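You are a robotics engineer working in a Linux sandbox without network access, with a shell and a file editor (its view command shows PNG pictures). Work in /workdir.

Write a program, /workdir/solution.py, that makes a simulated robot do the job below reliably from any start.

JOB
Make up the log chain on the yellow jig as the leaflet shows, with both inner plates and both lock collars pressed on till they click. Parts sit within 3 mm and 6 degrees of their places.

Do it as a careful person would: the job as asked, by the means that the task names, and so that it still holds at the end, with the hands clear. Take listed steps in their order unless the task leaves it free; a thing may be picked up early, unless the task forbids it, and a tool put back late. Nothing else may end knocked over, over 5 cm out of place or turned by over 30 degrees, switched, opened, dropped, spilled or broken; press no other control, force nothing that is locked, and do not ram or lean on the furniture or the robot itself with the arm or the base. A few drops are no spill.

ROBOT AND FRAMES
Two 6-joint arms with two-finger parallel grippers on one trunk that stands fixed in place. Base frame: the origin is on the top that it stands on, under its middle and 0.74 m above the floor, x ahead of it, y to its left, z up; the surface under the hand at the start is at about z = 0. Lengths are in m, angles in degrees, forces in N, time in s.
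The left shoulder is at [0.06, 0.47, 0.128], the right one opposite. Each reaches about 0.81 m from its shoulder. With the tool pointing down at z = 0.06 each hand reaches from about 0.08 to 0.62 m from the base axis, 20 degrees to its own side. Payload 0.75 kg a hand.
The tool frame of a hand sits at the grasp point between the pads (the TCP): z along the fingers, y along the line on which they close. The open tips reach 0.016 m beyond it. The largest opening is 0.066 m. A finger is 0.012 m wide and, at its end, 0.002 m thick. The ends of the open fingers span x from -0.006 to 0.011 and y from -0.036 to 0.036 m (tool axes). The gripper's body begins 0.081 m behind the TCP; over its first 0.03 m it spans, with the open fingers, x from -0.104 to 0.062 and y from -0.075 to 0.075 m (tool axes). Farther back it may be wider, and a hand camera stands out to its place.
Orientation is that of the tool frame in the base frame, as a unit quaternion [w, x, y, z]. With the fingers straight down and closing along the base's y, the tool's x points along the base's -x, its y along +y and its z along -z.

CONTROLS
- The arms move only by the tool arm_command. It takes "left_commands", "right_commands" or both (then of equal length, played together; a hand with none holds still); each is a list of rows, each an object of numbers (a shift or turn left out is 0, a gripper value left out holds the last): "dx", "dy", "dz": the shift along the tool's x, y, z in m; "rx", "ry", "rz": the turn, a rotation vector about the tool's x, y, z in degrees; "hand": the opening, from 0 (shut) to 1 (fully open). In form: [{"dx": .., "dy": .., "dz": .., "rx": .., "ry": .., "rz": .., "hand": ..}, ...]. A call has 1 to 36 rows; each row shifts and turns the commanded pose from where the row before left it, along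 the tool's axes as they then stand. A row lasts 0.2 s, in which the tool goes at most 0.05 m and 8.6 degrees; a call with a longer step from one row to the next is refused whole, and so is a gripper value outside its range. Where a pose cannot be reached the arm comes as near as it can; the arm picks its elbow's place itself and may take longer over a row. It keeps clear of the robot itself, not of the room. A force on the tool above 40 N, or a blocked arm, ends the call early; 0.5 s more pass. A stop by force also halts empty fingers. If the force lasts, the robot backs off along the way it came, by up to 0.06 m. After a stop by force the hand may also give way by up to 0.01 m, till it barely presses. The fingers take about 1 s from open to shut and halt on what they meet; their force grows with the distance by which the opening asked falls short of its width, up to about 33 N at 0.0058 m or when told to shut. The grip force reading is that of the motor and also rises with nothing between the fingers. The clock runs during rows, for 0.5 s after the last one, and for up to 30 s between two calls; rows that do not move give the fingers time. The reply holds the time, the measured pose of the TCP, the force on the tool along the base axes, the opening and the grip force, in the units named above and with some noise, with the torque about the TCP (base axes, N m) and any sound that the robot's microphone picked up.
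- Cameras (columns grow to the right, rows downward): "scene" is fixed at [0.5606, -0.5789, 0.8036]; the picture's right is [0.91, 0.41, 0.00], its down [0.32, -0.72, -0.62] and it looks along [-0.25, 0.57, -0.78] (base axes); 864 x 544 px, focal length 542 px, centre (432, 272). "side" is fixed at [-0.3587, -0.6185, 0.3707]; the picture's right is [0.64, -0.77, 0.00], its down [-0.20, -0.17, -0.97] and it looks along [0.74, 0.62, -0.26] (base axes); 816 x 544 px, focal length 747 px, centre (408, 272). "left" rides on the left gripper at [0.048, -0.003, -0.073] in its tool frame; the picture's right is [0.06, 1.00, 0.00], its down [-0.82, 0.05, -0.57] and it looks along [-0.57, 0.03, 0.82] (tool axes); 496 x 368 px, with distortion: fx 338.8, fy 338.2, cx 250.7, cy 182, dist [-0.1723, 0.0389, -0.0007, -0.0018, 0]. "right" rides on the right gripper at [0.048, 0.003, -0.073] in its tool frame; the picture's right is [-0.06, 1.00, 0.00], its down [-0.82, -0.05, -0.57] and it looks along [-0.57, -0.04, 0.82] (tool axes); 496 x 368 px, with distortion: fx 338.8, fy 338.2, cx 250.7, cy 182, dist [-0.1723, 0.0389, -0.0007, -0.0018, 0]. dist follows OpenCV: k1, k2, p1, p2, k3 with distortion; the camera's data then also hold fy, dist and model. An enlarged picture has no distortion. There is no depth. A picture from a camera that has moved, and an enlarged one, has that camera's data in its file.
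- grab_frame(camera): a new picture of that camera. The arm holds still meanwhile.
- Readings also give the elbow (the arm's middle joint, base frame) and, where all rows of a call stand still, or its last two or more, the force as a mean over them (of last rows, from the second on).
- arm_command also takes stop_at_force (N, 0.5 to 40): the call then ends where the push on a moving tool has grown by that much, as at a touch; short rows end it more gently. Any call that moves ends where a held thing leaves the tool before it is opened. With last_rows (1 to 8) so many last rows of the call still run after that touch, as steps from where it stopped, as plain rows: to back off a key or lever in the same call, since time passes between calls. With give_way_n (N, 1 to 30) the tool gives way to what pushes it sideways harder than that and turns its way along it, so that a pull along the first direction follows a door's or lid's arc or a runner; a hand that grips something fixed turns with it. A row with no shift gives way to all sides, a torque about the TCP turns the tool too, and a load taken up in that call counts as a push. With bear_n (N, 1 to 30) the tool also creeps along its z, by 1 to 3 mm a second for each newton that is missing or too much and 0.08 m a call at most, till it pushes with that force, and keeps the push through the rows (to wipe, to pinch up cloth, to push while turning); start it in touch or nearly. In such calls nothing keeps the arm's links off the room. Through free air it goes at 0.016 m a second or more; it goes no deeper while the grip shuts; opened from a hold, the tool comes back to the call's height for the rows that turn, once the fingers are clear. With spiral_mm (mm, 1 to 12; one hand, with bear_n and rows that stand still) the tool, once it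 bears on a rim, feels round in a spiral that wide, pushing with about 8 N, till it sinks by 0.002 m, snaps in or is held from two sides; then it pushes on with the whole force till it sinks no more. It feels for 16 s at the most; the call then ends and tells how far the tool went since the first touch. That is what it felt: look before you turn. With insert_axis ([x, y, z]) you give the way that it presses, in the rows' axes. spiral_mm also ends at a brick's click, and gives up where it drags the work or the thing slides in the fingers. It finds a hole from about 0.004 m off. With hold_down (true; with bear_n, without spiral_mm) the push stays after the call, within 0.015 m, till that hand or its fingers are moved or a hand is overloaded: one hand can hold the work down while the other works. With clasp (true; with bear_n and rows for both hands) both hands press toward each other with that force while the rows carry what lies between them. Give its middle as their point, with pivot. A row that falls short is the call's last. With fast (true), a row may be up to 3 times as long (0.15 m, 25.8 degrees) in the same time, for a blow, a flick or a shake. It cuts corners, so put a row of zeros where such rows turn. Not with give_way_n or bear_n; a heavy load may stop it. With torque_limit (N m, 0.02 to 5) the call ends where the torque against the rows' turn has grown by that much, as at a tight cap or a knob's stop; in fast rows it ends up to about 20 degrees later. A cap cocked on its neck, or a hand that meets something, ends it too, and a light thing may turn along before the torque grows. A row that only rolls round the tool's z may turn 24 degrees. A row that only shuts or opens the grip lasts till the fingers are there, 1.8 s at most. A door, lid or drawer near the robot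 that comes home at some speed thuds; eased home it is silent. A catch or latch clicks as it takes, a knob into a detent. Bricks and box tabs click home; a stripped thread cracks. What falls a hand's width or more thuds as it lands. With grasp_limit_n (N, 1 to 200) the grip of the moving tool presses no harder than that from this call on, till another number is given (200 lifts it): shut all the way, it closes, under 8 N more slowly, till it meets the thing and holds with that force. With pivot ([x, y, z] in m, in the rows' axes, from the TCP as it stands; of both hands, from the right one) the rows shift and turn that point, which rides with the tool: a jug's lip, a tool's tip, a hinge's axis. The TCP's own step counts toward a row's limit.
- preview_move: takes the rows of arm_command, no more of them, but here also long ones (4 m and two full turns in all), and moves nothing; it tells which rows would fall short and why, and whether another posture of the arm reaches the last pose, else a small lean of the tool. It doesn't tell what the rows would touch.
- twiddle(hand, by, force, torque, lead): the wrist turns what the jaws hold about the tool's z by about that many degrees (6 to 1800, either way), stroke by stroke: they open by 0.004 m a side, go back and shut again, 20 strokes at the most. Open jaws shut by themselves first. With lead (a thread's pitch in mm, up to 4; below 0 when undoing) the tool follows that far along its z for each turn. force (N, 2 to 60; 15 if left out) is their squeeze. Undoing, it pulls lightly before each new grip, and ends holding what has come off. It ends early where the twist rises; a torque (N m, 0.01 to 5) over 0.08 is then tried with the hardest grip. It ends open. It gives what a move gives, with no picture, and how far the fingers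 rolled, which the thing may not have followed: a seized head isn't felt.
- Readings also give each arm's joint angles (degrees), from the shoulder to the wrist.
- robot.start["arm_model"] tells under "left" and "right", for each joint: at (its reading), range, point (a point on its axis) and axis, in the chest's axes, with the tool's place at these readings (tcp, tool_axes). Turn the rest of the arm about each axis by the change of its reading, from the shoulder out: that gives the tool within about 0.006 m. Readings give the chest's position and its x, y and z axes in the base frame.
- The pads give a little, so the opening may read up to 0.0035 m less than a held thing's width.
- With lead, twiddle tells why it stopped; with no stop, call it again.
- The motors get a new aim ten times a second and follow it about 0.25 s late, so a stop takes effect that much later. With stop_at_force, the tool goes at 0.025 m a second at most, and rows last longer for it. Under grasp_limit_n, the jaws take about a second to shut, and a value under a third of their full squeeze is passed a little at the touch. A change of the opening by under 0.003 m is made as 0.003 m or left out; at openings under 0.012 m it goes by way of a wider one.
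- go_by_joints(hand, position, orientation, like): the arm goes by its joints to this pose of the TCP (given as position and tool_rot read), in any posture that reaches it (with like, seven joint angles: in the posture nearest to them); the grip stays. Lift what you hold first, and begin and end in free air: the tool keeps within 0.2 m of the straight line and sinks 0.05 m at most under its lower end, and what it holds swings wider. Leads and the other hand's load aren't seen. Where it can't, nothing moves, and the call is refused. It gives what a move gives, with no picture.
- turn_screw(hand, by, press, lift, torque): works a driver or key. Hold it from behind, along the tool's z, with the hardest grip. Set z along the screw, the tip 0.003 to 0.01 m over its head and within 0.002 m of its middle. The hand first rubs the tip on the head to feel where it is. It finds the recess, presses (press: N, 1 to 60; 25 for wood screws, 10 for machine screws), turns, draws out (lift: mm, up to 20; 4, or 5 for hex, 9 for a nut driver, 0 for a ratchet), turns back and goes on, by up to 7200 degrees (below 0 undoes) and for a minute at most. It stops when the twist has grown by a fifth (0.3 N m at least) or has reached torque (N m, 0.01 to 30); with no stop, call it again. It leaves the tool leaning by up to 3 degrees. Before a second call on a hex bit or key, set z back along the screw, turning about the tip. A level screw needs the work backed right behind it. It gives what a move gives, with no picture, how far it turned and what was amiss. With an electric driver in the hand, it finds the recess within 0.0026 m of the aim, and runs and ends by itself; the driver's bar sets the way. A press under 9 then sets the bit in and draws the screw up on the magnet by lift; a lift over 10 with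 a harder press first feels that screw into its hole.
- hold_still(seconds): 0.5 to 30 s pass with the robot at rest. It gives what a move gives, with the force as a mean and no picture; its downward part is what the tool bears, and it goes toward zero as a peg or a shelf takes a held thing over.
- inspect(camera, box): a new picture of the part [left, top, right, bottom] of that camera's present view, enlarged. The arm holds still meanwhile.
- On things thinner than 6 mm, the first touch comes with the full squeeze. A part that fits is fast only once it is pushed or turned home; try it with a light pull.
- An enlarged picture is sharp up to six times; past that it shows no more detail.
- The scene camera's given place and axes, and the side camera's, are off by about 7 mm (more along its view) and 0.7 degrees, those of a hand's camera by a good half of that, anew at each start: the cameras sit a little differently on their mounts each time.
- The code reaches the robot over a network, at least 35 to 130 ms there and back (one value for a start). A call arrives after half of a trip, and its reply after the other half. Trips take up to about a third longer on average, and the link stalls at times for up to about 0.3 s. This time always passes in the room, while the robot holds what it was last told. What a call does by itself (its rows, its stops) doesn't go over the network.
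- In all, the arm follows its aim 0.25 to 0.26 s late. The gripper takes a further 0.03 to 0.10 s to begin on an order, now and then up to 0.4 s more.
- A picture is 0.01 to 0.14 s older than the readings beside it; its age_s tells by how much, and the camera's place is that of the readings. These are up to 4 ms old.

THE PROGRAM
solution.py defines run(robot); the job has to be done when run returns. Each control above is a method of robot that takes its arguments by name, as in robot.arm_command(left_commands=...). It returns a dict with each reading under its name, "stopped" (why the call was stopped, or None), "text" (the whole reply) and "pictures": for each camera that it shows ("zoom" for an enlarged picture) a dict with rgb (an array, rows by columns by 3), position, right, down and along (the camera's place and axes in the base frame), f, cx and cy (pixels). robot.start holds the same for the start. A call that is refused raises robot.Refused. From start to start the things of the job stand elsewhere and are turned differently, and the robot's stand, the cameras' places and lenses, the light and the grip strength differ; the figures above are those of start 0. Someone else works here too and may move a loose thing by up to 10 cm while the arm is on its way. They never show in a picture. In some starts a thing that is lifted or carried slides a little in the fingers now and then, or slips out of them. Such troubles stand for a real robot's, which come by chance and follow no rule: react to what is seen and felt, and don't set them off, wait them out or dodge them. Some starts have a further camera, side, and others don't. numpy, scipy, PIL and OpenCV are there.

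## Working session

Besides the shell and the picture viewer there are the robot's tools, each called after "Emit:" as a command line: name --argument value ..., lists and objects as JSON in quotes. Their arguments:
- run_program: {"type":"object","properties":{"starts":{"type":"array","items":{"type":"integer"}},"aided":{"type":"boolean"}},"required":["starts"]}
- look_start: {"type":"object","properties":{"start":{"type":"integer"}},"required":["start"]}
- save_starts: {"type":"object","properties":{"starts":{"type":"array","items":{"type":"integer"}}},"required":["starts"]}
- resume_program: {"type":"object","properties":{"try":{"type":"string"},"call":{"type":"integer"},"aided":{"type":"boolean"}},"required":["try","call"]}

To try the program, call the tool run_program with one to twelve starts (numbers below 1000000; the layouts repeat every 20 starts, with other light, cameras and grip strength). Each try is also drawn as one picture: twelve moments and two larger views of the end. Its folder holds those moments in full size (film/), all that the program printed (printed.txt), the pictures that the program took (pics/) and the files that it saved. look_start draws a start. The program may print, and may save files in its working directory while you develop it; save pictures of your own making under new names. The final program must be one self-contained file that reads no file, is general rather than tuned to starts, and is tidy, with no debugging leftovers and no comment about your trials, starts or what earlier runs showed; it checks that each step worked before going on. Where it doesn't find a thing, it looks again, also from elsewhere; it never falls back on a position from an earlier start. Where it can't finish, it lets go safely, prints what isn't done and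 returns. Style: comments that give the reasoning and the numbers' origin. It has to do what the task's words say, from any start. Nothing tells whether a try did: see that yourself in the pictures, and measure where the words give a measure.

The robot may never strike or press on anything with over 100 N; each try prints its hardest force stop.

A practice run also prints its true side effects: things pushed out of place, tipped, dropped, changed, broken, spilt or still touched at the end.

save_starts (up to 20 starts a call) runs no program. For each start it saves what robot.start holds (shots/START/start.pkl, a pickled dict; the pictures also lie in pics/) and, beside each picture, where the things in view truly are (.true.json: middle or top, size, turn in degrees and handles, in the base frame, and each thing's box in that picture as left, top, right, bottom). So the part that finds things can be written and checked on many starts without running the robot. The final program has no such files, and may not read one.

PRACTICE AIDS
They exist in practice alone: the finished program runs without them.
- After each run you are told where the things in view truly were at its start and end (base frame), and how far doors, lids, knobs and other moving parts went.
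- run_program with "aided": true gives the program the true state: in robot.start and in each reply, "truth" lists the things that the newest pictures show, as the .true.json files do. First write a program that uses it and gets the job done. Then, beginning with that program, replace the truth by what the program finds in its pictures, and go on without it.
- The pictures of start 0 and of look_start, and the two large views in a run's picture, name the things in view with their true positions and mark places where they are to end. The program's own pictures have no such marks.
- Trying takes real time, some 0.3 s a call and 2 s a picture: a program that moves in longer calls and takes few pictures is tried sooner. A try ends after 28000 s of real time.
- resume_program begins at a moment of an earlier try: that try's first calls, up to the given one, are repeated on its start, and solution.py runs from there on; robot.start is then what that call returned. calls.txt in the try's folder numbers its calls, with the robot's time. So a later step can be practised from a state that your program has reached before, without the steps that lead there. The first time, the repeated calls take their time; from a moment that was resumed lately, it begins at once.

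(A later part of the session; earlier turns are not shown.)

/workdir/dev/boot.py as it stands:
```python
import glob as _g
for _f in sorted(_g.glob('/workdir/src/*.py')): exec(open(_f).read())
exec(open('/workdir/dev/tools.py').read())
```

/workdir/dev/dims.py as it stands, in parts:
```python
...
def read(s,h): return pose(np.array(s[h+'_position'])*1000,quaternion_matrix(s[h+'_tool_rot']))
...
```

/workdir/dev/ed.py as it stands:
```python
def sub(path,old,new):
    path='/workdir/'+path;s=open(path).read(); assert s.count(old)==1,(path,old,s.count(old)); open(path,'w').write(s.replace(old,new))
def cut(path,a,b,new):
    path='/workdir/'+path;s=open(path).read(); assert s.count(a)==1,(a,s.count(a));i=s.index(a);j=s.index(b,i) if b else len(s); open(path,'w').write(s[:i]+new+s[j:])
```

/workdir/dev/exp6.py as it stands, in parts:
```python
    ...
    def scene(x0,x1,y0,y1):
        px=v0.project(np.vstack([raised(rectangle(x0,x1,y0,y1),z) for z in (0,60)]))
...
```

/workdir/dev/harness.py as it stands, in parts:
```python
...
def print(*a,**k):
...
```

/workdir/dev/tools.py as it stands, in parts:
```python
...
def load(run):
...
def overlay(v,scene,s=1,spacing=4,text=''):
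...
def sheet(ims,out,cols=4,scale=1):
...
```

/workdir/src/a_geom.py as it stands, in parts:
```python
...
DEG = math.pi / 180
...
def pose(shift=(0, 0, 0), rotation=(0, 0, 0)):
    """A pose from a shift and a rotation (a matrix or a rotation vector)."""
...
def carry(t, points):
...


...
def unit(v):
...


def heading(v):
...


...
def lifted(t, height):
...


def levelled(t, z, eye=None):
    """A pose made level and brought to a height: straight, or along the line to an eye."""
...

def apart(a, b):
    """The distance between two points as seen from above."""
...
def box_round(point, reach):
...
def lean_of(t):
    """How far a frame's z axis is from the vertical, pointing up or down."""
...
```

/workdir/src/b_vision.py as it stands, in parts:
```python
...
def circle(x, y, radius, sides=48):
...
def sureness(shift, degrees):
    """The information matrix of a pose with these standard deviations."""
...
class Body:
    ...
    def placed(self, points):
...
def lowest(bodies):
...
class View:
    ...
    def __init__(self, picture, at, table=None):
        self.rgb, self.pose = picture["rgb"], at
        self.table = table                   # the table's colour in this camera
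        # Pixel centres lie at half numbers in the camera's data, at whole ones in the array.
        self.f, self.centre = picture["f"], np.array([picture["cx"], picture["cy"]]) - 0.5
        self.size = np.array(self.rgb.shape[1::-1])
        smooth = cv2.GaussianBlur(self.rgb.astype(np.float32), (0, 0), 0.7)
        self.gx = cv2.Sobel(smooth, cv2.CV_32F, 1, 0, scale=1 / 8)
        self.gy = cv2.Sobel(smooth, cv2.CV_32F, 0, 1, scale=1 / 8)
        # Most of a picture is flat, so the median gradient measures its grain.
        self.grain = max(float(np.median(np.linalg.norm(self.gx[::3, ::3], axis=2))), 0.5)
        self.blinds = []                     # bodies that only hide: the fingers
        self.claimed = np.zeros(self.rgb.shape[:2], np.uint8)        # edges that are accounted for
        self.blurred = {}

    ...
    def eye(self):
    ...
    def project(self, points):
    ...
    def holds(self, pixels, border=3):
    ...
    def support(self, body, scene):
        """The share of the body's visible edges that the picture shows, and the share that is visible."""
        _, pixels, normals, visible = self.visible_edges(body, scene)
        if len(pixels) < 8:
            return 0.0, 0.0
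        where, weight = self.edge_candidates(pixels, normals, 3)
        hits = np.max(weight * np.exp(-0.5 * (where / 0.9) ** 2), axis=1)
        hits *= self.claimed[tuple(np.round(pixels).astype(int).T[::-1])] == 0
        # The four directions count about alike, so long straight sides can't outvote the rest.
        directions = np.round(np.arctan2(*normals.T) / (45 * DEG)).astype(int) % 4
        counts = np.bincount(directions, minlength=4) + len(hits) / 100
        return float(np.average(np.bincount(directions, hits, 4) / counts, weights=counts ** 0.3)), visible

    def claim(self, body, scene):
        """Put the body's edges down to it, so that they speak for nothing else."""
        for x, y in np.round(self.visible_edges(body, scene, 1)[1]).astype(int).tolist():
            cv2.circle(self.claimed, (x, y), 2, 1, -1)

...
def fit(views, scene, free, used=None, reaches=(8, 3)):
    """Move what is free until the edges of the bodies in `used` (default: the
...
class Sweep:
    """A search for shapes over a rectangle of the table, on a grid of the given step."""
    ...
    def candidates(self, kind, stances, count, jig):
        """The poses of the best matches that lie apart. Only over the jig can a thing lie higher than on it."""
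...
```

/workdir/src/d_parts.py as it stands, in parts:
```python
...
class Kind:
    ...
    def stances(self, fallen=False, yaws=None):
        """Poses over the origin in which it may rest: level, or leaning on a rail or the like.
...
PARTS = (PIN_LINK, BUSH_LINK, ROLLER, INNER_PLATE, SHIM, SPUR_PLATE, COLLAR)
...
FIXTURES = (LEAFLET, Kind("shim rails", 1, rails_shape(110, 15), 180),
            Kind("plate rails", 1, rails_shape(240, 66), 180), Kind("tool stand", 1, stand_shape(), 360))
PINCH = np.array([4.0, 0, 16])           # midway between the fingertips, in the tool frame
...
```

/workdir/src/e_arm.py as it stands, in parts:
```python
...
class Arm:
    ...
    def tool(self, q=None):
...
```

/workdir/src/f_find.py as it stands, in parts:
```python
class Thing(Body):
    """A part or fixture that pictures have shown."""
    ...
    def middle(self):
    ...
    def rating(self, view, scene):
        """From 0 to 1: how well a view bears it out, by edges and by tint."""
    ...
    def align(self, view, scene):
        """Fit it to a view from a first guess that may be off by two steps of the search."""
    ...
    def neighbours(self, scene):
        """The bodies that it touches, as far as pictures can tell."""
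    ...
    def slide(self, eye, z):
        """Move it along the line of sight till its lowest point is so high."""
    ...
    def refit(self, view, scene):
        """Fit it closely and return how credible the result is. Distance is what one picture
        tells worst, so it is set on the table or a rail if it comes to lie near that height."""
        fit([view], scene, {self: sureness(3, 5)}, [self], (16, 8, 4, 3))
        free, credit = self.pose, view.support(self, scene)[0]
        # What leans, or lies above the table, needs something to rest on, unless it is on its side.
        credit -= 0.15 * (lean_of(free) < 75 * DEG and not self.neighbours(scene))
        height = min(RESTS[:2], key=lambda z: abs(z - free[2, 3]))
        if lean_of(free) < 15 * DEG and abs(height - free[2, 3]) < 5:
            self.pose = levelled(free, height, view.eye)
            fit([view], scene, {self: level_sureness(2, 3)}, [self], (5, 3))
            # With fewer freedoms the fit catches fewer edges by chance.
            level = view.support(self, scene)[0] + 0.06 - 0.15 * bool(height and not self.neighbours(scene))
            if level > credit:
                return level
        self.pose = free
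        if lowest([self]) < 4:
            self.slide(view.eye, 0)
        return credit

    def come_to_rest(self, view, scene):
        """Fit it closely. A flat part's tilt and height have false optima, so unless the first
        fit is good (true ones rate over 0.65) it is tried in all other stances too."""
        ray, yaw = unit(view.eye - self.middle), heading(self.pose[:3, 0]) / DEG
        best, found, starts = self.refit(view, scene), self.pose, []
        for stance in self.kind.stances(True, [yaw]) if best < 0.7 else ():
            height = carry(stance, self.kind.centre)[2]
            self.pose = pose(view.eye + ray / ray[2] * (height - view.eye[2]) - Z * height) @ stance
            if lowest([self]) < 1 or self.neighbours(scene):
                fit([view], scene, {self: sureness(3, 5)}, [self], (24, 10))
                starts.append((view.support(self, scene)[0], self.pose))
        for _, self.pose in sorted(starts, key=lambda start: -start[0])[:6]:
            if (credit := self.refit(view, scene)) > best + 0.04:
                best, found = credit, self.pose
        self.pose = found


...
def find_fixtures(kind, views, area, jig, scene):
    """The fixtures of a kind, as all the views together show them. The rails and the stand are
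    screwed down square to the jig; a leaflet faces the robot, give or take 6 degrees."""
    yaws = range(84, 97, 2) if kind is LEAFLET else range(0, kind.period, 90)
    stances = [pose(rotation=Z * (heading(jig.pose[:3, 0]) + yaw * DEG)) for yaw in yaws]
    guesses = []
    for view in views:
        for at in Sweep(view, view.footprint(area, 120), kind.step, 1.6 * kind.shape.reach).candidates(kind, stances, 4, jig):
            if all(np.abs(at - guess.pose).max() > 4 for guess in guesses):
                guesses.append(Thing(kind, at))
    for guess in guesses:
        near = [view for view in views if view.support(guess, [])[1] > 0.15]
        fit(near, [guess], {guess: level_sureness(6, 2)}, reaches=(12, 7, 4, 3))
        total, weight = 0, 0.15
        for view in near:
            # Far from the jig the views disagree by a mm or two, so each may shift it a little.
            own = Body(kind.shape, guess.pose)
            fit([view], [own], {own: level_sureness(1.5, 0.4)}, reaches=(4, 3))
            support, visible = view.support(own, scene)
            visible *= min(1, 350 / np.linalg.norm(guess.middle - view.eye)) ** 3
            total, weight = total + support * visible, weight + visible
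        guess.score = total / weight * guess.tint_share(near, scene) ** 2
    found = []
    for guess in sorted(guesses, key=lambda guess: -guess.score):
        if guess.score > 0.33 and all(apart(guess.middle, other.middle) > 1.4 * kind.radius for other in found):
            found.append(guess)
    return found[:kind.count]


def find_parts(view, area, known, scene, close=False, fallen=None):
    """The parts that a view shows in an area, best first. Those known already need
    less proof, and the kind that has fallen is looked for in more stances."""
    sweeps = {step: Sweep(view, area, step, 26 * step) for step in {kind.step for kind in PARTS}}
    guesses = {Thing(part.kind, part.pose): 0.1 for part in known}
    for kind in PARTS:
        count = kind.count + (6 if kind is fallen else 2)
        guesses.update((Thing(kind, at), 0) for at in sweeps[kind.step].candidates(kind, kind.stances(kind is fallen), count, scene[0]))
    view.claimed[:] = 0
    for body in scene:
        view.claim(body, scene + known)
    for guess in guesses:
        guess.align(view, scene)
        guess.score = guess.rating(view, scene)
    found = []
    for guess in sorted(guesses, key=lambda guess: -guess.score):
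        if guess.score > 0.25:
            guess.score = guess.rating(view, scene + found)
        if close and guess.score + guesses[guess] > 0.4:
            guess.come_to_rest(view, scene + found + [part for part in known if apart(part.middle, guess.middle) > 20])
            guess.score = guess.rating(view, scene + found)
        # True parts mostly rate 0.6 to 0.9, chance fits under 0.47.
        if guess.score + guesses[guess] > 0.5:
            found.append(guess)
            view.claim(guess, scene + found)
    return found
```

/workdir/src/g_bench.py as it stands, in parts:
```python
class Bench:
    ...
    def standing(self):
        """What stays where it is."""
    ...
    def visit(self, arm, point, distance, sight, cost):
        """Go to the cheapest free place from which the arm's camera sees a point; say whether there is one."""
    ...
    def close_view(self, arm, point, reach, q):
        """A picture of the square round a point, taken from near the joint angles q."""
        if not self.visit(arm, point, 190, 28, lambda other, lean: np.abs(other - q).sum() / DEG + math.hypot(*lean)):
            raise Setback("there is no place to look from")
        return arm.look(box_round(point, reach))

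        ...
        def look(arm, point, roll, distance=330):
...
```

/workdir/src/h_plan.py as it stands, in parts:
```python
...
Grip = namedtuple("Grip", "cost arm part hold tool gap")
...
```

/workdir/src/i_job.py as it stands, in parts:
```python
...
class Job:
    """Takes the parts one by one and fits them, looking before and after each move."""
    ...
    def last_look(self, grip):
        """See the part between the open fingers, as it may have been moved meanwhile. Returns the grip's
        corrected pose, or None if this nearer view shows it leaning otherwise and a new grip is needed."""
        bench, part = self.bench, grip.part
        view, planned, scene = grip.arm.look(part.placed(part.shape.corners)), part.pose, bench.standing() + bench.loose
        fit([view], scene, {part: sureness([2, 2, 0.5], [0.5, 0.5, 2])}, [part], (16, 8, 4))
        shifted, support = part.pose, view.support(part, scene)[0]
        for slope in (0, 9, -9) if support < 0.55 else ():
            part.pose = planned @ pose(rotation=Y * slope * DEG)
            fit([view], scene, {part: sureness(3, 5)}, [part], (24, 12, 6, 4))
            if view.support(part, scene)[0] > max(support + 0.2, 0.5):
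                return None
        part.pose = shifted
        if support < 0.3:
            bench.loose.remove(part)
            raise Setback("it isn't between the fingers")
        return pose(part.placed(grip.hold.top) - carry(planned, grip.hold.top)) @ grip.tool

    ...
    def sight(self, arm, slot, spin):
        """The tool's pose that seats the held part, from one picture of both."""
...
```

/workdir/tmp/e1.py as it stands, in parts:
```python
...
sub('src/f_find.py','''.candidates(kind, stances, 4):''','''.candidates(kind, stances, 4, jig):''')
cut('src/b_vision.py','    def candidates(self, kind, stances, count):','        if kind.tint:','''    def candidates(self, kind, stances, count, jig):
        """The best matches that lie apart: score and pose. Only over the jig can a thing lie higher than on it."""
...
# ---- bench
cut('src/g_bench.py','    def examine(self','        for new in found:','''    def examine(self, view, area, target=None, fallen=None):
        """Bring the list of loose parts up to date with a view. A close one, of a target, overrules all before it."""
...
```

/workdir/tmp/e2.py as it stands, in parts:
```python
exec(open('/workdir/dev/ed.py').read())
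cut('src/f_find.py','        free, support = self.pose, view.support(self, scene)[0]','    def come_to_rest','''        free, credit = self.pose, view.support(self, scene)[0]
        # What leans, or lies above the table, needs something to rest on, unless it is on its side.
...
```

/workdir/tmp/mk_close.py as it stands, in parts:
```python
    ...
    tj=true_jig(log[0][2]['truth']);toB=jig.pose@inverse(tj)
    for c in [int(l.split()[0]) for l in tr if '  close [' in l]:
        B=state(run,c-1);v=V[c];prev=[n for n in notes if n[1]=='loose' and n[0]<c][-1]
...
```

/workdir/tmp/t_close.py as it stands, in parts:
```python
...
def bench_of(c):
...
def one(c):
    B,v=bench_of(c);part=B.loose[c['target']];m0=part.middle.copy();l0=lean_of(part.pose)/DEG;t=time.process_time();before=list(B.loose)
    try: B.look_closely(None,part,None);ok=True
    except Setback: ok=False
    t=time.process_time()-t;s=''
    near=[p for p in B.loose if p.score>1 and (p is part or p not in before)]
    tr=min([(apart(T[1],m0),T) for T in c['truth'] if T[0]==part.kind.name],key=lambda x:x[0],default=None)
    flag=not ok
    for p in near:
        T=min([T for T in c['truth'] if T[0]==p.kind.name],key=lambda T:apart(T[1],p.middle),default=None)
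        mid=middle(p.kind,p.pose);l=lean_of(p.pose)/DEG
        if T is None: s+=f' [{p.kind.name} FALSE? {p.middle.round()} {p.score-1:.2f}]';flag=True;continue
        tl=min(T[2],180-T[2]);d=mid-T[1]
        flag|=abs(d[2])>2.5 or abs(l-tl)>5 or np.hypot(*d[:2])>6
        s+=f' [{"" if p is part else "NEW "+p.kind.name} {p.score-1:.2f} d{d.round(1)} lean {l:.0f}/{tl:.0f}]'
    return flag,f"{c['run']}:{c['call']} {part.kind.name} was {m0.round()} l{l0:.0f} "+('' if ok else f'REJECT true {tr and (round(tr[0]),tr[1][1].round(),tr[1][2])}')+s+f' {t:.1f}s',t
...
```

View /workdir/tmp/a.png

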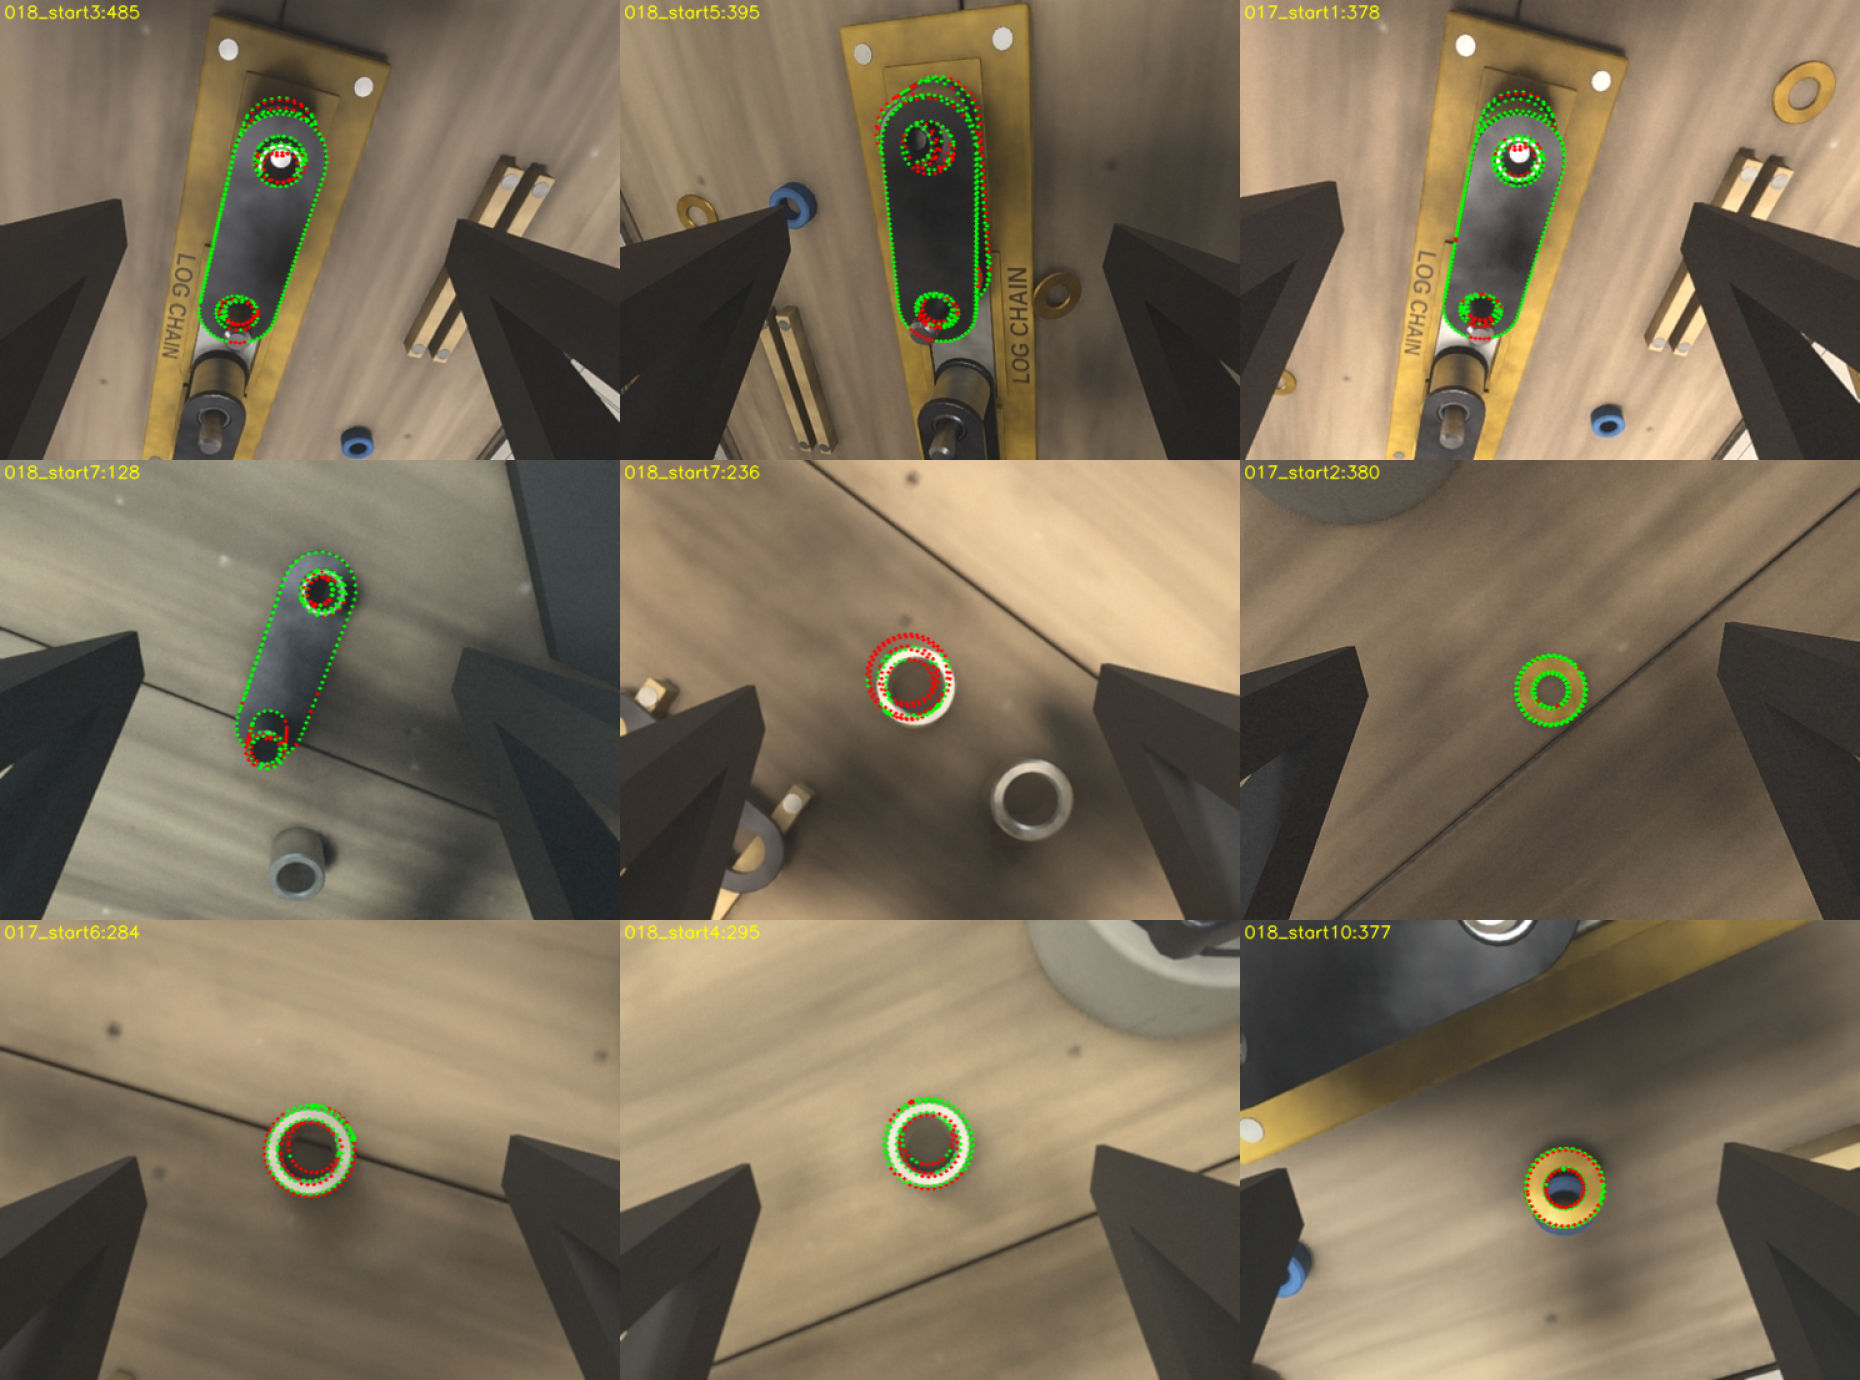

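```bash
cd /workdir && cat > tmp/e3.py <<'E'
exec(open('/workdir/dev/ed.py').read())
sub('src/b_vision.py','''        hits *= self.claimed[tuple(np.round(pixels).astype(int).T[::-1])] == 0
''','''        claimed = self.claimed[tuple(np.round(pixels).astype(int).T[::-1])]
        hits *= claimed == 0
''')
sub('src/b_vision.py','''counts = np.bincount(directions, minlength=4) + len(hits) / 100''','''counts = np.bincount(directions, np.where(claimed, claimed, 1), 4) + len(hits) / 100''')
sub('src/b_vision.py','''np.zeros(self.rgb.shape[:2], np.uint8)        # edges that are accounted for''','''np.zeros(self.rgb.shape[:2], np.float32)      # edges that are accounted for''')
sub('src/b_vision.py','''    def claim(self, body, scene):
        """Put the body's edges down to it, so that they speak for nothing else."""''','''    def claim(self, body, scene, weight=1.0):
        """Put the body's edges down to it. They speak for nothing else, and against it with this weight."""''')
sub('src/b_vision.py','''cv2.circle(self.claimed, (x, y), 2, 1, -1)''','''cv2.circle(self.claimed, (x, y), 2, weight, -1)''')
sub('src/f_find.py','''    for body in scene:
        view.claim(body, scene + known)
''','''    for body in scene:
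        # A part that lies on the chain has many edges in common with those below it.
        view.claim(body, scene + known, 0.2 if body.shape in (kind.shape for kind in PARTS) else 1)
''')
sub('src/f_find.py','''for guess in sorted(guesses, key=lambda guess: -guess.score):
        if guess.score > 0.25:''','''for guess in sorted(guesses, key=lambda guess: -guess.score - guesses[guess]):
        if guess.score > 0.25:''')
sub('src/f_find.py','''            self.pose = levelled(free, height, view.eye)
            fit(''','''            # The top is what the picture has shown best, so that stays on its line of sight.
            top = self.kind.face.mean(axis=0)
            self.pose = levelled(free @ pose(top), height + top[2], view.eye) @ pose(-top)
            fit(''')
sub('src/g_bench.py','''        if not self.visit(arm, point, 190, 28, lambda other, lean: np.abs(other - q).sum() / DEG + math.hypot(*lean)):
            raise''','''        def cost(other, lean):
            # From straight above a picture shows no flanks, and so tells little of height and tilt.
            steep = apart((arm.tool(other) @ arm.mount)[:3, 3], point) < 40
            return np.abs(other - q).sum() / DEG + math.hypot(*lean) + 80 * steep

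        if not self.visit(arm, point, 190, 28, cost):
            raise''')
sub('src/g_bench.py','''near the joint angles q."""
        def cost''','''near the joint angles q."""
        def cost''')
E
python3 tmp/e3.py; OPENBLAS_NUM_THREADS=1 timeout 500 python3 tmp/t_close.py tmp/close1.pkl | grep -v -E "start11:(4[3-9]|5)|start19:(4[2-9]|5|6)" | cut -c1-200; awk '$1>=372 && $1<=400' runs/018_start10/trace.txt | cut -c1-150 | head -30;  grep -h "in hand" runs/01[78]*/trace.txt | awk '{print $5}' | sort -n | awk '{a[NR]=$1} END{for(i=1;i<=25;i++) printf "%s ",a[i]; print NR}'
```

```text
017_start1:378 inner plate was [354. 137.  51.] l1  [ 0.56 d[-0.   1.4  3. ] lean 2/0] 1.2s
017_start1:422 inner plate was [ 446. -403.    2.] l0 REJECT true (418, array([353.,   4.,  49.]), 0) 3.2s
017_start2:429 spur plate was [ 457. -252.   16.] l1 REJECT true (32, array([ 442., -281.,   14.]), 0) 3.3s
017_start6:360 inner plate was [ 214. -240.   12.] l13  [ 0.71 d[-2.1  0.1  2.5] lean 11/13] 1.1s
018_start10:377 shim was [384. -61.  11.] l19  [ 0.62 d[ 3.4 -0.  -6.2] lean 24/21] 1.5s
018_start11:407 shim was [ 440. -474.    5.] l16 REJECT true (537, array([357.,  56.,  52.]), 0) 1.7s
018_start11:411 shim was [ 405. -477.   59.] l0  [ 0.67 d[  42.9 -534.    18.9] lean 2/0] 1.3s
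018_start11:419 shim was [ 427. -479.   20.] l39 REJECT true (540, array([357.,  56.,  52.]), 0) 2.7s
018_start11:423 shim was [ 402. -479.   57.] l0 REJECT true (537, array([357.,  56.,  52.]), 0) 1.8s
018_start14:313 inner plate was [ 385. -372.   15.] l13 REJECT true (257, array([ 278., -138.,   14.]), 0) 2.6s
018_start3:495 inner plate was [341. 149.  36.] l1 REJECT true (22, array([325., 133.,  53.]), 0) 2.6s
018_start3:505 inner plate was [341. 149.  36.] l1 REJECT true (22, array([325., 133.,  53.]), 0) 2.4s
018_start3:515 inner plate was [341. 149.  36.] l1 REJECT true (22, array([325., 133.,  53.]), 0) 2.4s
018_start3:525 inner plate was [341. 149.  36.] l1 REJECT true (22, array([325., 133.,  53.]), 0) 2.4s
018_start3:535 inner plate was [341. 149.  36.] l1 REJECT true (22, array([325., 133.,  53.]), 0) 2.4s
018_start3:545 inner plate was [341. 149.  36.] l1 REJECT true (22, array([325., 133.,  53.]), 0) 2.4s
018_start7:236 roller was [  91. -150.    8.] l0 REJECT true (4, array([  92., -154.,   13.]), 0) 4.2s
018_start7:283 inner plate was [207. 332.   2.] l0 REJECT true (532, array([ 238., -198.,   14.]), 0) 1.5s
018_start8:318 inner plate was [ 355. -211.   14.] l0  [ 0.67 d[-0.5 -1.3  2.6] lean 1/0] 1.5s
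293 cpu mean 1.2
373 654s   ## None ['heard: snap']
373 655s  pressed True at [-0.89 -0.75 -1.46] F [ 1.5 -5.3 22. ]
374 657s === advance shim 2
374 657s grip 1.15 right [384. -61.  11.] lean 10 partlean 19 gap 35.00 tips 8.68 q [ 55.  48.  64. -10.  65.  68.] cpu 0.26
377 665s  close [('shim', 0.66, 385.5, -62.3, 5.8, 24)]
377 665s grip 1.48 right [386. -62.   6.] lean 14 partlean 24 gap 35.00 tips 3.11 q [  57.   45.   72.  -15.   57. -102.] cpu 0.63
380 677s  settle 0.27
381 677s !!! shim: it isn't between the fingers
382 679s === advance shim 2
384 684s found [(array([547., 233.,   1.]), 0, 0.81), (array([384., -61.,  10.]), 53, 0.72)]
384 684s grip 6.65 right [384. -61.  10.] lean 8 partlean 53 gap 35.00 tips 7.34 q [ 53.  54.  53.  -4.  77. -12.] cpu 1.73
386 690s  close [('shim', 0.78, 382.5, -61.3, 12.2, 21)]
386 690s grip 1.24 right [383. -61.  12.] lean 11 partlean 21 gap 35.00 tips 10.09 q [ 55.  46.  67. -12.  62.  79.] cpu 0.16
390 700s  settle 0.50
391 700s  last look [-0.66  0.39  0.57]
392 702s  lower short 0.39 miss 0.85 F [0.6 0.8 2.1]
393 704s  gap 0 -> 23.80 33.4
395 705s  in hand 0.80 [ 2.09 -0.06 14.73] [ 11.27   0.8  -56.17] gap 23.80
395 705s placing (np.float64(0.49), array([303., -46.,  51.]))
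397 712s  settle 2.53
398 712s  in hand 0.74 [ 2.09 -0.06 14.73] [ 11.27   0.8  -56.17] gap 23.80
398 712s  chain 0.42 [0.   0.55 0.  ] drift [-0.01 -0.15  0.65] [ 0.37  0.17 -0.01]
398 712s  sight off [ 2.39 -1.1  24.3 ]
399 715s  settle 0.58
400 715s  in hand 0.73 [ 2.09 -0.06 14.73] [ 11.27   0.8  -56.17] gap 23.80
400 715s  chain 0.42 [0.   0.41 0.  ] drift [ 0.04 -0.11  0.6 ] [ 0.28  0.07 -0.04]
400 715s  sight off [ 0.5   0.02 20.13]
0.48 0.49 0.51 0.52 0.52 0.53 0.53 0.53 0.53 0.54 0.54 0.54 0.54 0.54 0.55 0.55 0.55 0.55 0.55 0.55 0.55 0.56 0.56 0.56 0.56 738
```

```bash
cd /workdir && cat > tmp/d_close2.py <<'E'
import sys
src=open('/workdir/tmp/t_close.py').read().split("if __name__")[0];exec(src)
C=pickle.load(open(sys.argv[1],'rb'))
for a in sys.argv[2:]:
    c=[c for c in C if f"{c['run']}:{c['call']}"==a][0];B,v=bench_of(c);part=B.loose[c['target']];sc=B.standing();kind=part.kind
    area=box_round(part.middle,kind.radius+40)[[0,3],:2];print(a,[T[1].round() for T in c['truth'] if T[0]==kind.name])
    for b in sc: v.claim(b,sc+B.loose,0.2 if b in B.chain else 1)
    for at in Sweep(v,area,kind.step,26*kind.step).candidates(kind,kind.stances(True),kind.count+6,B.jig):
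        t=Thing(kind,at);m=t.middle.round();l=round(lean_of(at)/DEG);t.align(v,sc);r=t.rating(v,sc);m1=t.middle.round();t.come_to_rest(v,sc)
        print('  ',m,l,'->',m1,round(r,2),'->',t.middle.round(),round(lean_of(t.pose)/DEG),round(t.rating(v,sc),2))
E
OPENBLAS_NUM_THREADS=1 python3 tmp/d_close2.py tmp/close1.pkl 018_start3:495 018_start7:236 017_start2:429
```

```text
018_start3:495 [array([325., 133.,  53.]), array([324.,  -2.,  49.])]
   [324. 130.  48.] 0 -> [325. 133.  54.] 0.46 -> [325. 134.  55.] 1 0.49
   [327. 113.  23.] 26 -> [328. 113.  22.] 0.15 -> [325. 134.  55.] 1 0.49
   [324. 155.  23.] 26 -> [324. 153.  26.] 0.3 -> [324. 153.  27.] 25 0.32
   [329.  90.   6.] 14 -> [329.  90.   6.] 0.0 -> [325. 134.  55.] 1 0.5
   [324.  60.  48.] 0 -> [324.  55.  49.] 0.03 -> [323.  29.  26.] 57 0.03
   [334. 183.  18.] 14 -> [336. 185.  20.] 0.05 -> [336. 185.  22.] 16 0.06
   [342. 118.   2.] 0 -> [339. 119.   1.] 0.0 -> [334. 121.  17.] 41 0.15
   [312. 108.   6.] 14 -> [314. 106.   7.] 0.0 -> [319. 114.  15.] 15 0.24
018_start7:236 [array([255., 137.,  33.]), array([254.,  71.,  33.]), array([ 99., -99.,  13.]), array([  92., -154.,   13.])]
   [  89. -156.   17.] 25 -> [  88. -156.   15.] 0.45 -> [  91. -155.   13.] 0 0.42
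   [ 99. -96.  17.] 25 -> [ 99. -95.  11.] 0.5 -> [ 99. -99.  13.] 0 0.55
   [  92. -149.   17.] 25 -> [  91. -150.   17.] 0.41 -> [  91. -155.   13.] 0 0.41
   [  97. -156.   17.] 25 -> [  95. -154.   16.] 0.4 -> [  91. -155.   13.] 0 0.41
   [ 102. -106.   29.] 25 -> [ 100. -103.   22.] 0.44 -> [ 99. -99.  13.] 0 0.55
   [  94. -105.   17.] 25 -> [  93. -104.   13.] 0.3 -> [ 99. -99.  13.] 0 0.54
   [  99. -149.   29.] 25 -> [  96. -154.   23.] 0.36 -> [  91. -155.   13.] 0 0.41
   [ 92. -98.  17.] 25 -> [ 96. -98.  14.] 0.45 -> [ 99. -99.  13.] 0 0.55
   [107. -99.  17.] 25 -> [105. -99.  13.] 0.32 -> [ 99. -99.  13.] 0 0.55
   [  84. -149.   17.] 25 -> [  86. -148.   16.] 0.22 -> [  91. -155.   13.] 0 0.41
017_start2:429 [array([ 442., -281.,   14.])]
   [ 431. -283.   14.] 0 -> [ 430. -282.   15.] 0.57 -> [ 430. -283.   14.] 0 0.54
   [ 433. -298.   13.] 13 -> [ 432. -295.   14.] 0.28 -> [ 430. -283.   14.] 0 0.46
   [ 428. -268.   23.] 26 -> [ 428. -272.   20.] 0.36 -> [ 430. -283.   14.] 0 0.54
   [ 448. -298.    2.] 0 -> [ 448. -295.    2.] 0.16 -> [ 449. -296.    2.] 0 0.16
   [ 463. -301.   12.] 14 -> [ 462. -302.    8.] 0.18 -> [ 461. -297.   14.] 17 0.07
   [ 446. -283.   14.] 0 -> [ 447. -284.   14.] 0.19 -> [ 447. -285.   14.] 0 0.19
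   [ 418. -301.    2.] 0 -> [ 420. -297.    4.] 0.18 -> [ 420. -287.   14.] 0 0.2
```

```bash
cd /workdir && cat > tmp/e4.py <<'E'
exec(open('/workdir/dev/ed.py').read())
sub('src/f_find.py','''        view.claim(body, scene + known, 0.2 if body.shape in (kind.shape for kind in PARTS) else 1)
''','''        view.claim(body, scene + known, 1 if body.shape in (kind.shape for kind in FIXTURES) else 0.15)
''')
sub('src/f_find.py','''        guesses.update((Thing(kind, at), 0) for at in sweeps[kind.step].candidates(kind, kind.stances(kind is fallen), count, scene[0]))
''','''        for at in sweeps[kind.step].candidates(kind, kind.stances(kind is fallen), count, scene[0]):
            guesses[Thing(kind, at)] = 0.06 * (kind is fallen)
''')
sub('src/f_find.py','''Those known already need
    less proof, and the kind that has fallen is looked for in more stances."""''','''Those known already need less
    proof; so does the kind that has fallen, which is also looked for in more stances."""''')
cut('src/f_find.py','        ray, yaw = unit(view.eye','        self.pose = found\n','''        def on_the_ray(at):
            height = carry(at, self.kind.centre)[2]
            return pose(view.eye + ray * (height - view.eye[2]) - carry(at, self.kind.centre)) @ at

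        best, found, starts = self.refit(view, scene), self.pose, []
        ray = (view.eye - self.middle) / (view.eye - self.middle)[2]
        heights = [lifted(found, z) for z in (-6, 6, 12) if lowest([self]) + z > -1]
        for stance in heights + self.kind.stances(True, [heading(found[:3, 0]) / DEG]) if best < 0.7 else ():
            self.pose = on_the_ray(stance)
            if lowest([self]) < 14 or self.neighbours(scene):
                fit([view], scene, {self: sureness(3, 5)}, [self], (24, 10))
                starts.append((view.support(self, scene)[0], self.pose))
        for _, self.pose in sorted(starts, key=lambda start: -start[0])[:6]:
            if (credit := self.refit(view, scene)) > best + 0.04:
                best, found = credit, self.pose
''')
E
python3 tmp/e4.py; OPENBLAS_NUM_THREADS=1 timeout 560 python3 tmp/t_close.py tmp/close1.pkl | grep -v -E "start11:(4[3-9]|5)|start19:(4[2-9]|5|6)" | cut -c1-200; grep -E "start19:375|start10:3[78]|start5:395" tmp/close_all.txt
```

```text
017_start1:378 inner plate was [354. 137.  51.] l1  [ 0.68 d[-0.   1.4  3. ] lean 2/0] 1.3s
017_start1:422 inner plate was [ 446. -403.    2.] l0  [ 0.47 d[  83.3 -403.   -25. ] lean 11/0] 3.5s
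017_start2:429 spur plate was [ 457. -252.   16.] l1 REJECT true (32, array([ 442., -281.,   14.]), 0) 3.5s
017_start6:360 inner plate was [ 214. -240.   12.] l13  [ 0.71 d[-2.1  0.1  2.5] lean 11/13] 0.7s
018_start10:377 shim was [384. -61.  11.] l19  [ 0.62 d[ 3.4 -0.  -6.2] lean 24/21] 2.1s
018_start11:407 shim was [ 440. -474.    5.] l16 REJECT true (537, array([357.,  56.,  52.]), 0) 2.0s
018_start11:411 shim was [ 405. -477.   59.] l0  [ 0.67 d[  42.9 -534.    18.9] lean 2/0] 1.8s
018_start11:419 shim was [ 427. -479.   20.] l39 REJECT true (540, array([357.,  56.,  52.]), 0) 3.6s
018_start11:423 shim was [ 402. -479.   57.] l0  [ 0.65 d[  43.  -534.9   16.9] lean 4/0] 3.0s
018_start14:313 inner plate was [ 385. -372.   15.] l13 REJECT true (257, array([ 278., -138.,   14.]), 0) 3.7s
018_start3:495 inner plate was [341. 149.  36.] l1 REJECT true (22, array([325., 133.,  53.]), 0) 2.5s
018_start3:505 inner plate was [341. 149.  36.] l1 REJECT true (22, array([325., 133.,  53.]), 0) 2.5s
018_start3:515 inner plate was [341. 149.  36.] l1 REJECT true (22, array([325., 133.,  53.]), 0) 2.4s
018_start3:525 inner plate was [341. 149.  36.] l1 REJECT true (22, array([325., 133.,  53.]), 0) 2.4s
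018_start3:535 inner plate was [341. 149.  36.] l1 REJECT true (22, array([325., 133.,  53.]), 0) 2.5s
018_start3:545 inner plate was [341. 149.  36.] l1 REJECT true (22, array([325., 133.,  53.]), 0) 2.4s
018_start7:236 roller was [  91. -150.    8.] l0 REJECT true (4, array([  92., -154.,   13.]), 0) 6.5s
018_start7:283 inner plate was [207. 332.   2.] l0 REJECT true (532, array([ 238., -198.,   14.]), 0) 1.4s
018_start8:318 inner plate was [ 355. -211.   14.] l0  [ 0.67 d[-0.5 -1.3  2.6] lean 1/0] 1.4s
293 cpu mean 1.3
018_start10:377 shim was [384. -61.  11.] l19  [ 0.62 d[ 3.4 -0.  -6.2] lean 24/21] 2.1s
018_start10:386 shim was [384. -61.  10.] l53  [ 0.79 d[0.3 0.9 0.4] lean 21/21] 1.8s
018_start19:375 inner plate was [ 249. -264.   11.] l0  [ 0.71 d[-1.8  0.2  1.2] lean 31/29] 1.1s
018_start5:395 inner plate was [351.   9.  50.] l0  [ 0.68 d[ 0.1 -0.7  1.3] lean 4/4] 5.3s
```

```bash
cd /workdir && sed -i 's/near=\[p for p in B.loose if p.score>1 and (p is part or p not in before)\]/near=[p for p in B.loose if p is part or p not in before]/; s/{p.score-1:.2f}/{p.score%1:.2f}/g' tmp/t_close.py && OPENBLAS_NUM_THREADS=1 python3 tmp/t_close.py tmp/close1.pkl 018_start3:495 017_start2:429 018_start7:236| cut -c1-200; cat > tmp/d_close3.py <<'E'
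import sys
src=open('/workdir/tmp/t_close.py').read().split("if __name__")[0];exec(src)
C=pickle.load(open('tmp/close1.pkl','rb'))
c=[c for c in C if f"{c['run']}:{c['call']}"=='018_start10:377'][0];B,v=bench_of(c);part=B.loose[c['target']];sc=B.standing()
t=Thing(part.kind,part.pose);t.align(v,sc);t.refit(v,sc);p0=t.pose;ims=[]
for z in (-3,0,3,6,9,12):
    t.pose=p0;t.slide(v.eye,lowest([t])+z);cr=t.refit(v,sc);print(z,t.middle.round(1),round(lean_of(t.pose)/DEG),round(cr,2),round(v.support(t,sc)[0],2))
    px=v.project(t.middle).astype(int)*4;ims.append(overlay(v,[t],4,3)[px[1]-220:px[1]+220,px[0]-220:px[0]+220])
sheet(ims,'tmp/a.png',3)
E
OPENBLAS_NUM_THREADS=1 python3 tmp/d_close3.py
```

```text
017_start2:429 spur plate was [ 457. -252.   16.] l1 REJECT true (32, array([ 442., -281.,   14.]), 0) [NEW spur plate 0.55 d[-0.6  0.1  0. ] lean 0/0] 3.6s
018_start3:495 inner plate was [341. 149.  36.] l1 REJECT true (22, array([325., 133.,  53.]), 0) [NEW inner plate 0.61 d[0.2 0.8 1.9] lean 1/0] 2.5s
018_start7:236 roller was [  91. -150.    8.] l0 REJECT true (4, array([  92., -154.,   13.]), 0) 6.7s
3 cpu mean 4.3
-3 [385.4 -62.3   5.9] 25 0.51 0.62
0 [385.4 -62.3   5.9] 25 0.51 0.62
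3 [385.5 -62.3   5.9] 25 0.51 0.62
6 [385.5 -62.3   5.8] 25 0.51 0.62
9 [385.5 -62.3   5.8] 24 0.51 0.62
12 [383.5 -61.7  10. ] 24 0.5 0.65
```

```bash
cd /workdir && cat > tmp/e5.py <<'E'
exec(open('/workdir/dev/ed.py').read())
sub('src/f_find.py','''[self], (16, 8, 4, 3))
        free, credit''','''[self], (6, 4, 3))
        free, credit''')
cut('src/f_find.py','        def on_the_ray(at):','        for _, self.pose in sorted(starts','''        best, found, starts = self.refit(view, scene), self.pose, []
        if best > 0.7:
            return
        sight = (view.eye - self.middle) / (view.eye - self.middle)[2]
        for z in (-10, -5, 5, 10):
            self.pose = pose(sight * z) @ found
            starts += [(1, self.pose)] * (lowest([self]) > -2)
        for stance in self.kind.stances(True, [heading(found[:3, 0]) / DEG]):
            middle = carry(stance, self.kind.centre)
            self.pose = pose(view.eye + sight * (middle[2] - view.eye[2]) - middle) @ stance
            if lowest([self]) < 1 or self.neighbours(scene):
                fit([view], scene, {self: sureness(3, 5)}, [self], (24, 10))
                starts.append((view.support(self, scene)[0], self.pose))
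''')
sub('src/f_find.py','''key=lambda start: -start[0])[:6]:''','''key=lambda start: -start[0])[:9]:''')
sub('src/f_find.py','''starts += [(1, self.pose)] * (lowest([self]) > -2)''','''if lowest([self]) > -2:
                starts.append((1, self.pose))''')
cut('src/i_job.py','        for slope in (0, 9, -9) if support < 0.55','        part.pose = shifted','''        if support < 0.6:
            part.come_to_rest(view, scene)
            if view.support(part, scene)[0] > max(support + 0.15, 0.5):
                return None
''')
sub('src/i_job.py','shows it leaning otherwise and','shows it lying otherwise and')
sub('src/i_job.py','''view, planned, scene = grip.arm.look(part.placed(part.shape.corners)), part.pose, bench.standing() + bench.loose''',
'''view = grip.arm.look(np.vstack([part.placed(part.shape.corners), box_round(part.middle, 24)]))
        planned, scene = part.pose, bench.standing() + bench.loose''')
E
python3 tmp/e5.py; sed -e "s/if '  close \[' in l\]/if '  last look' in l or 'between the fingers' in l]/" tmp/mk_close.py > tmp/mk_last.py; OPENBLAS_NUM_THREADS=1 python3 tmp/mk_last.py tmp/last1.pkl runs/017_* runs/018_* | tail -1
cat > tmp/t_last.py <<'E'
import sys
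src=open('/workdir/tmp/t_close.py').read().split("def one")[0];exec(src)
def one(c):
    B,v=bench_of(c);part=min(B.loose,key=lambda p:np.linalg.norm(p.middle-carry(c['tool'],PINCH+Z*20)));m0=part.middle.copy();l0=lean_of(part.pose)/DEG;t=time.process_time()
    class A: look=lambda *a:v
    J=Job(B)
    try: r=J.last_look(Grip(0,A,part,part.kind.holds[0],np.eye(4),0));res='same' if r is not None else 'CHANGED'
    except Setback: res='GONE'
    T=min([T for T in c['truth'] if T[0]==part.kind.name],key=lambda T:apart(T[1],m0),default=None)
    l=lean_of(part.pose)/DEG;tl=min(T[2],180-T[2]) if T else -1;d=middle(part.kind,part.pose)-T[1] if T else np.zeros(3)
    return res!='same' or abs(d[2])>2.5 or abs(l-tl)>5,f"{c['run']}:{c['call']} {part.kind.name} was {m0.round()} l{l0:.0f} {res} {v.support(part,B.standing()+B.loose)[0]:.2f} d{d.round(1)} lean {l:.0f}/{tl:.0f} {time.process_time()-t:.1f}s"
C=pickle.load(open(sys.argv[1],'rb'))
import multiprocessing as mp
with mp.Pool(2) as P: R=P.map(one,C,4)
for f,s in R:
    if f: print(s)
print(len(R))
E
OPENBLAS_NUM_THREADS=1 python3 tmp/t_last.py tmp/last1.pkl
```

```text
runs/018_start8 193
017_start1:86 pin link was [170. 363.  29.] l0 GONE 0.08 d[19.5 84.3 -0.2] lean 0/0 0.6s
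017_start6:206 roller was [195. -29.  13.] l0 GONE 0.04 d[60.6 35.4  0.9] lean 0/0 0.8s
017_start6:363 inner plate was [ 210. -242.   14.] l0 CHANGED 0.61 d[-1.7  0.9 -0.2] lean 12/13 0.8s
018_start10:381 shim was [386. -62.   6.] l24 GONE 0.10 d[ 3.2  0.5 -6.6] lean 24/21 1.3s
018_start11:179 roller was [249.  15.  13.] l0 GONE 0.02 d[-5.3 75.1  0.6] lean 0/0 0.8s
018_start11:415 shim was [ 400. -478.   71.] l2 GONE 0.08 d[  42.9 -535.2   18.8] lean 2/0 1.2s
018_start14:445 shim was [ 343. -188.    8.] l34 CHANGED 0.81 d[0.5 0.2 0.4] lean 33/33 0.0s
018_start14:449 shim was [ 343. -188.    8.] l34 CHANGED 0.68 d[0.8 0.3 0.2] lean 32/33 0.0s
018_start17:263 roller was [ 260. -126.   13.] l0 GONE 0.03 d[79.9 20.3  0.3] lean 0/0 0.8s
018_start19:378 inner plate was [ 251. -263.    5.] l4 CHANGED 0.77 d[-1.1  0.6  0.3] lean 29/29 0.6s
018_start3:107 pin link was [324.  64.  41.] l0 CHANGED 0.80 d[-0.9  0.6  0.8] lean 6/6 1.0s
018_start3:111 pin link was [324.  64.  41.] l0 CHANGED 0.76 d[-1.   0.3  0.8] lean 6/6 0.9s
018_start4:85 pin link was [208. 292.  29.] l0 GONE 0.06 d[-61.5 -77.3  -0.5] lean 0/0 0.5s
018_start7:136 inner plate was [207. 332.   2.] l0 same 0.63 d[-31.1 530.5 -11.2] lean 1/0 0.0s
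018_start8:108 pin link was [355.  23.  40.] l0 CHANGED 0.79 d[ 0.1 -0.5  0.9] lean 6/6 1.1s
018_start8:111 pin link was [355.  23.  40.] l0 CHANGED 0.79 d[-0.2 -0.6  0.9] lean 6/6 1.0s
018_start8:253 roller was [434. -26.  13.] l0 GONE 0.04 d[-68.3  -1.2   0.7] lean 0/0 0.9s
193
```

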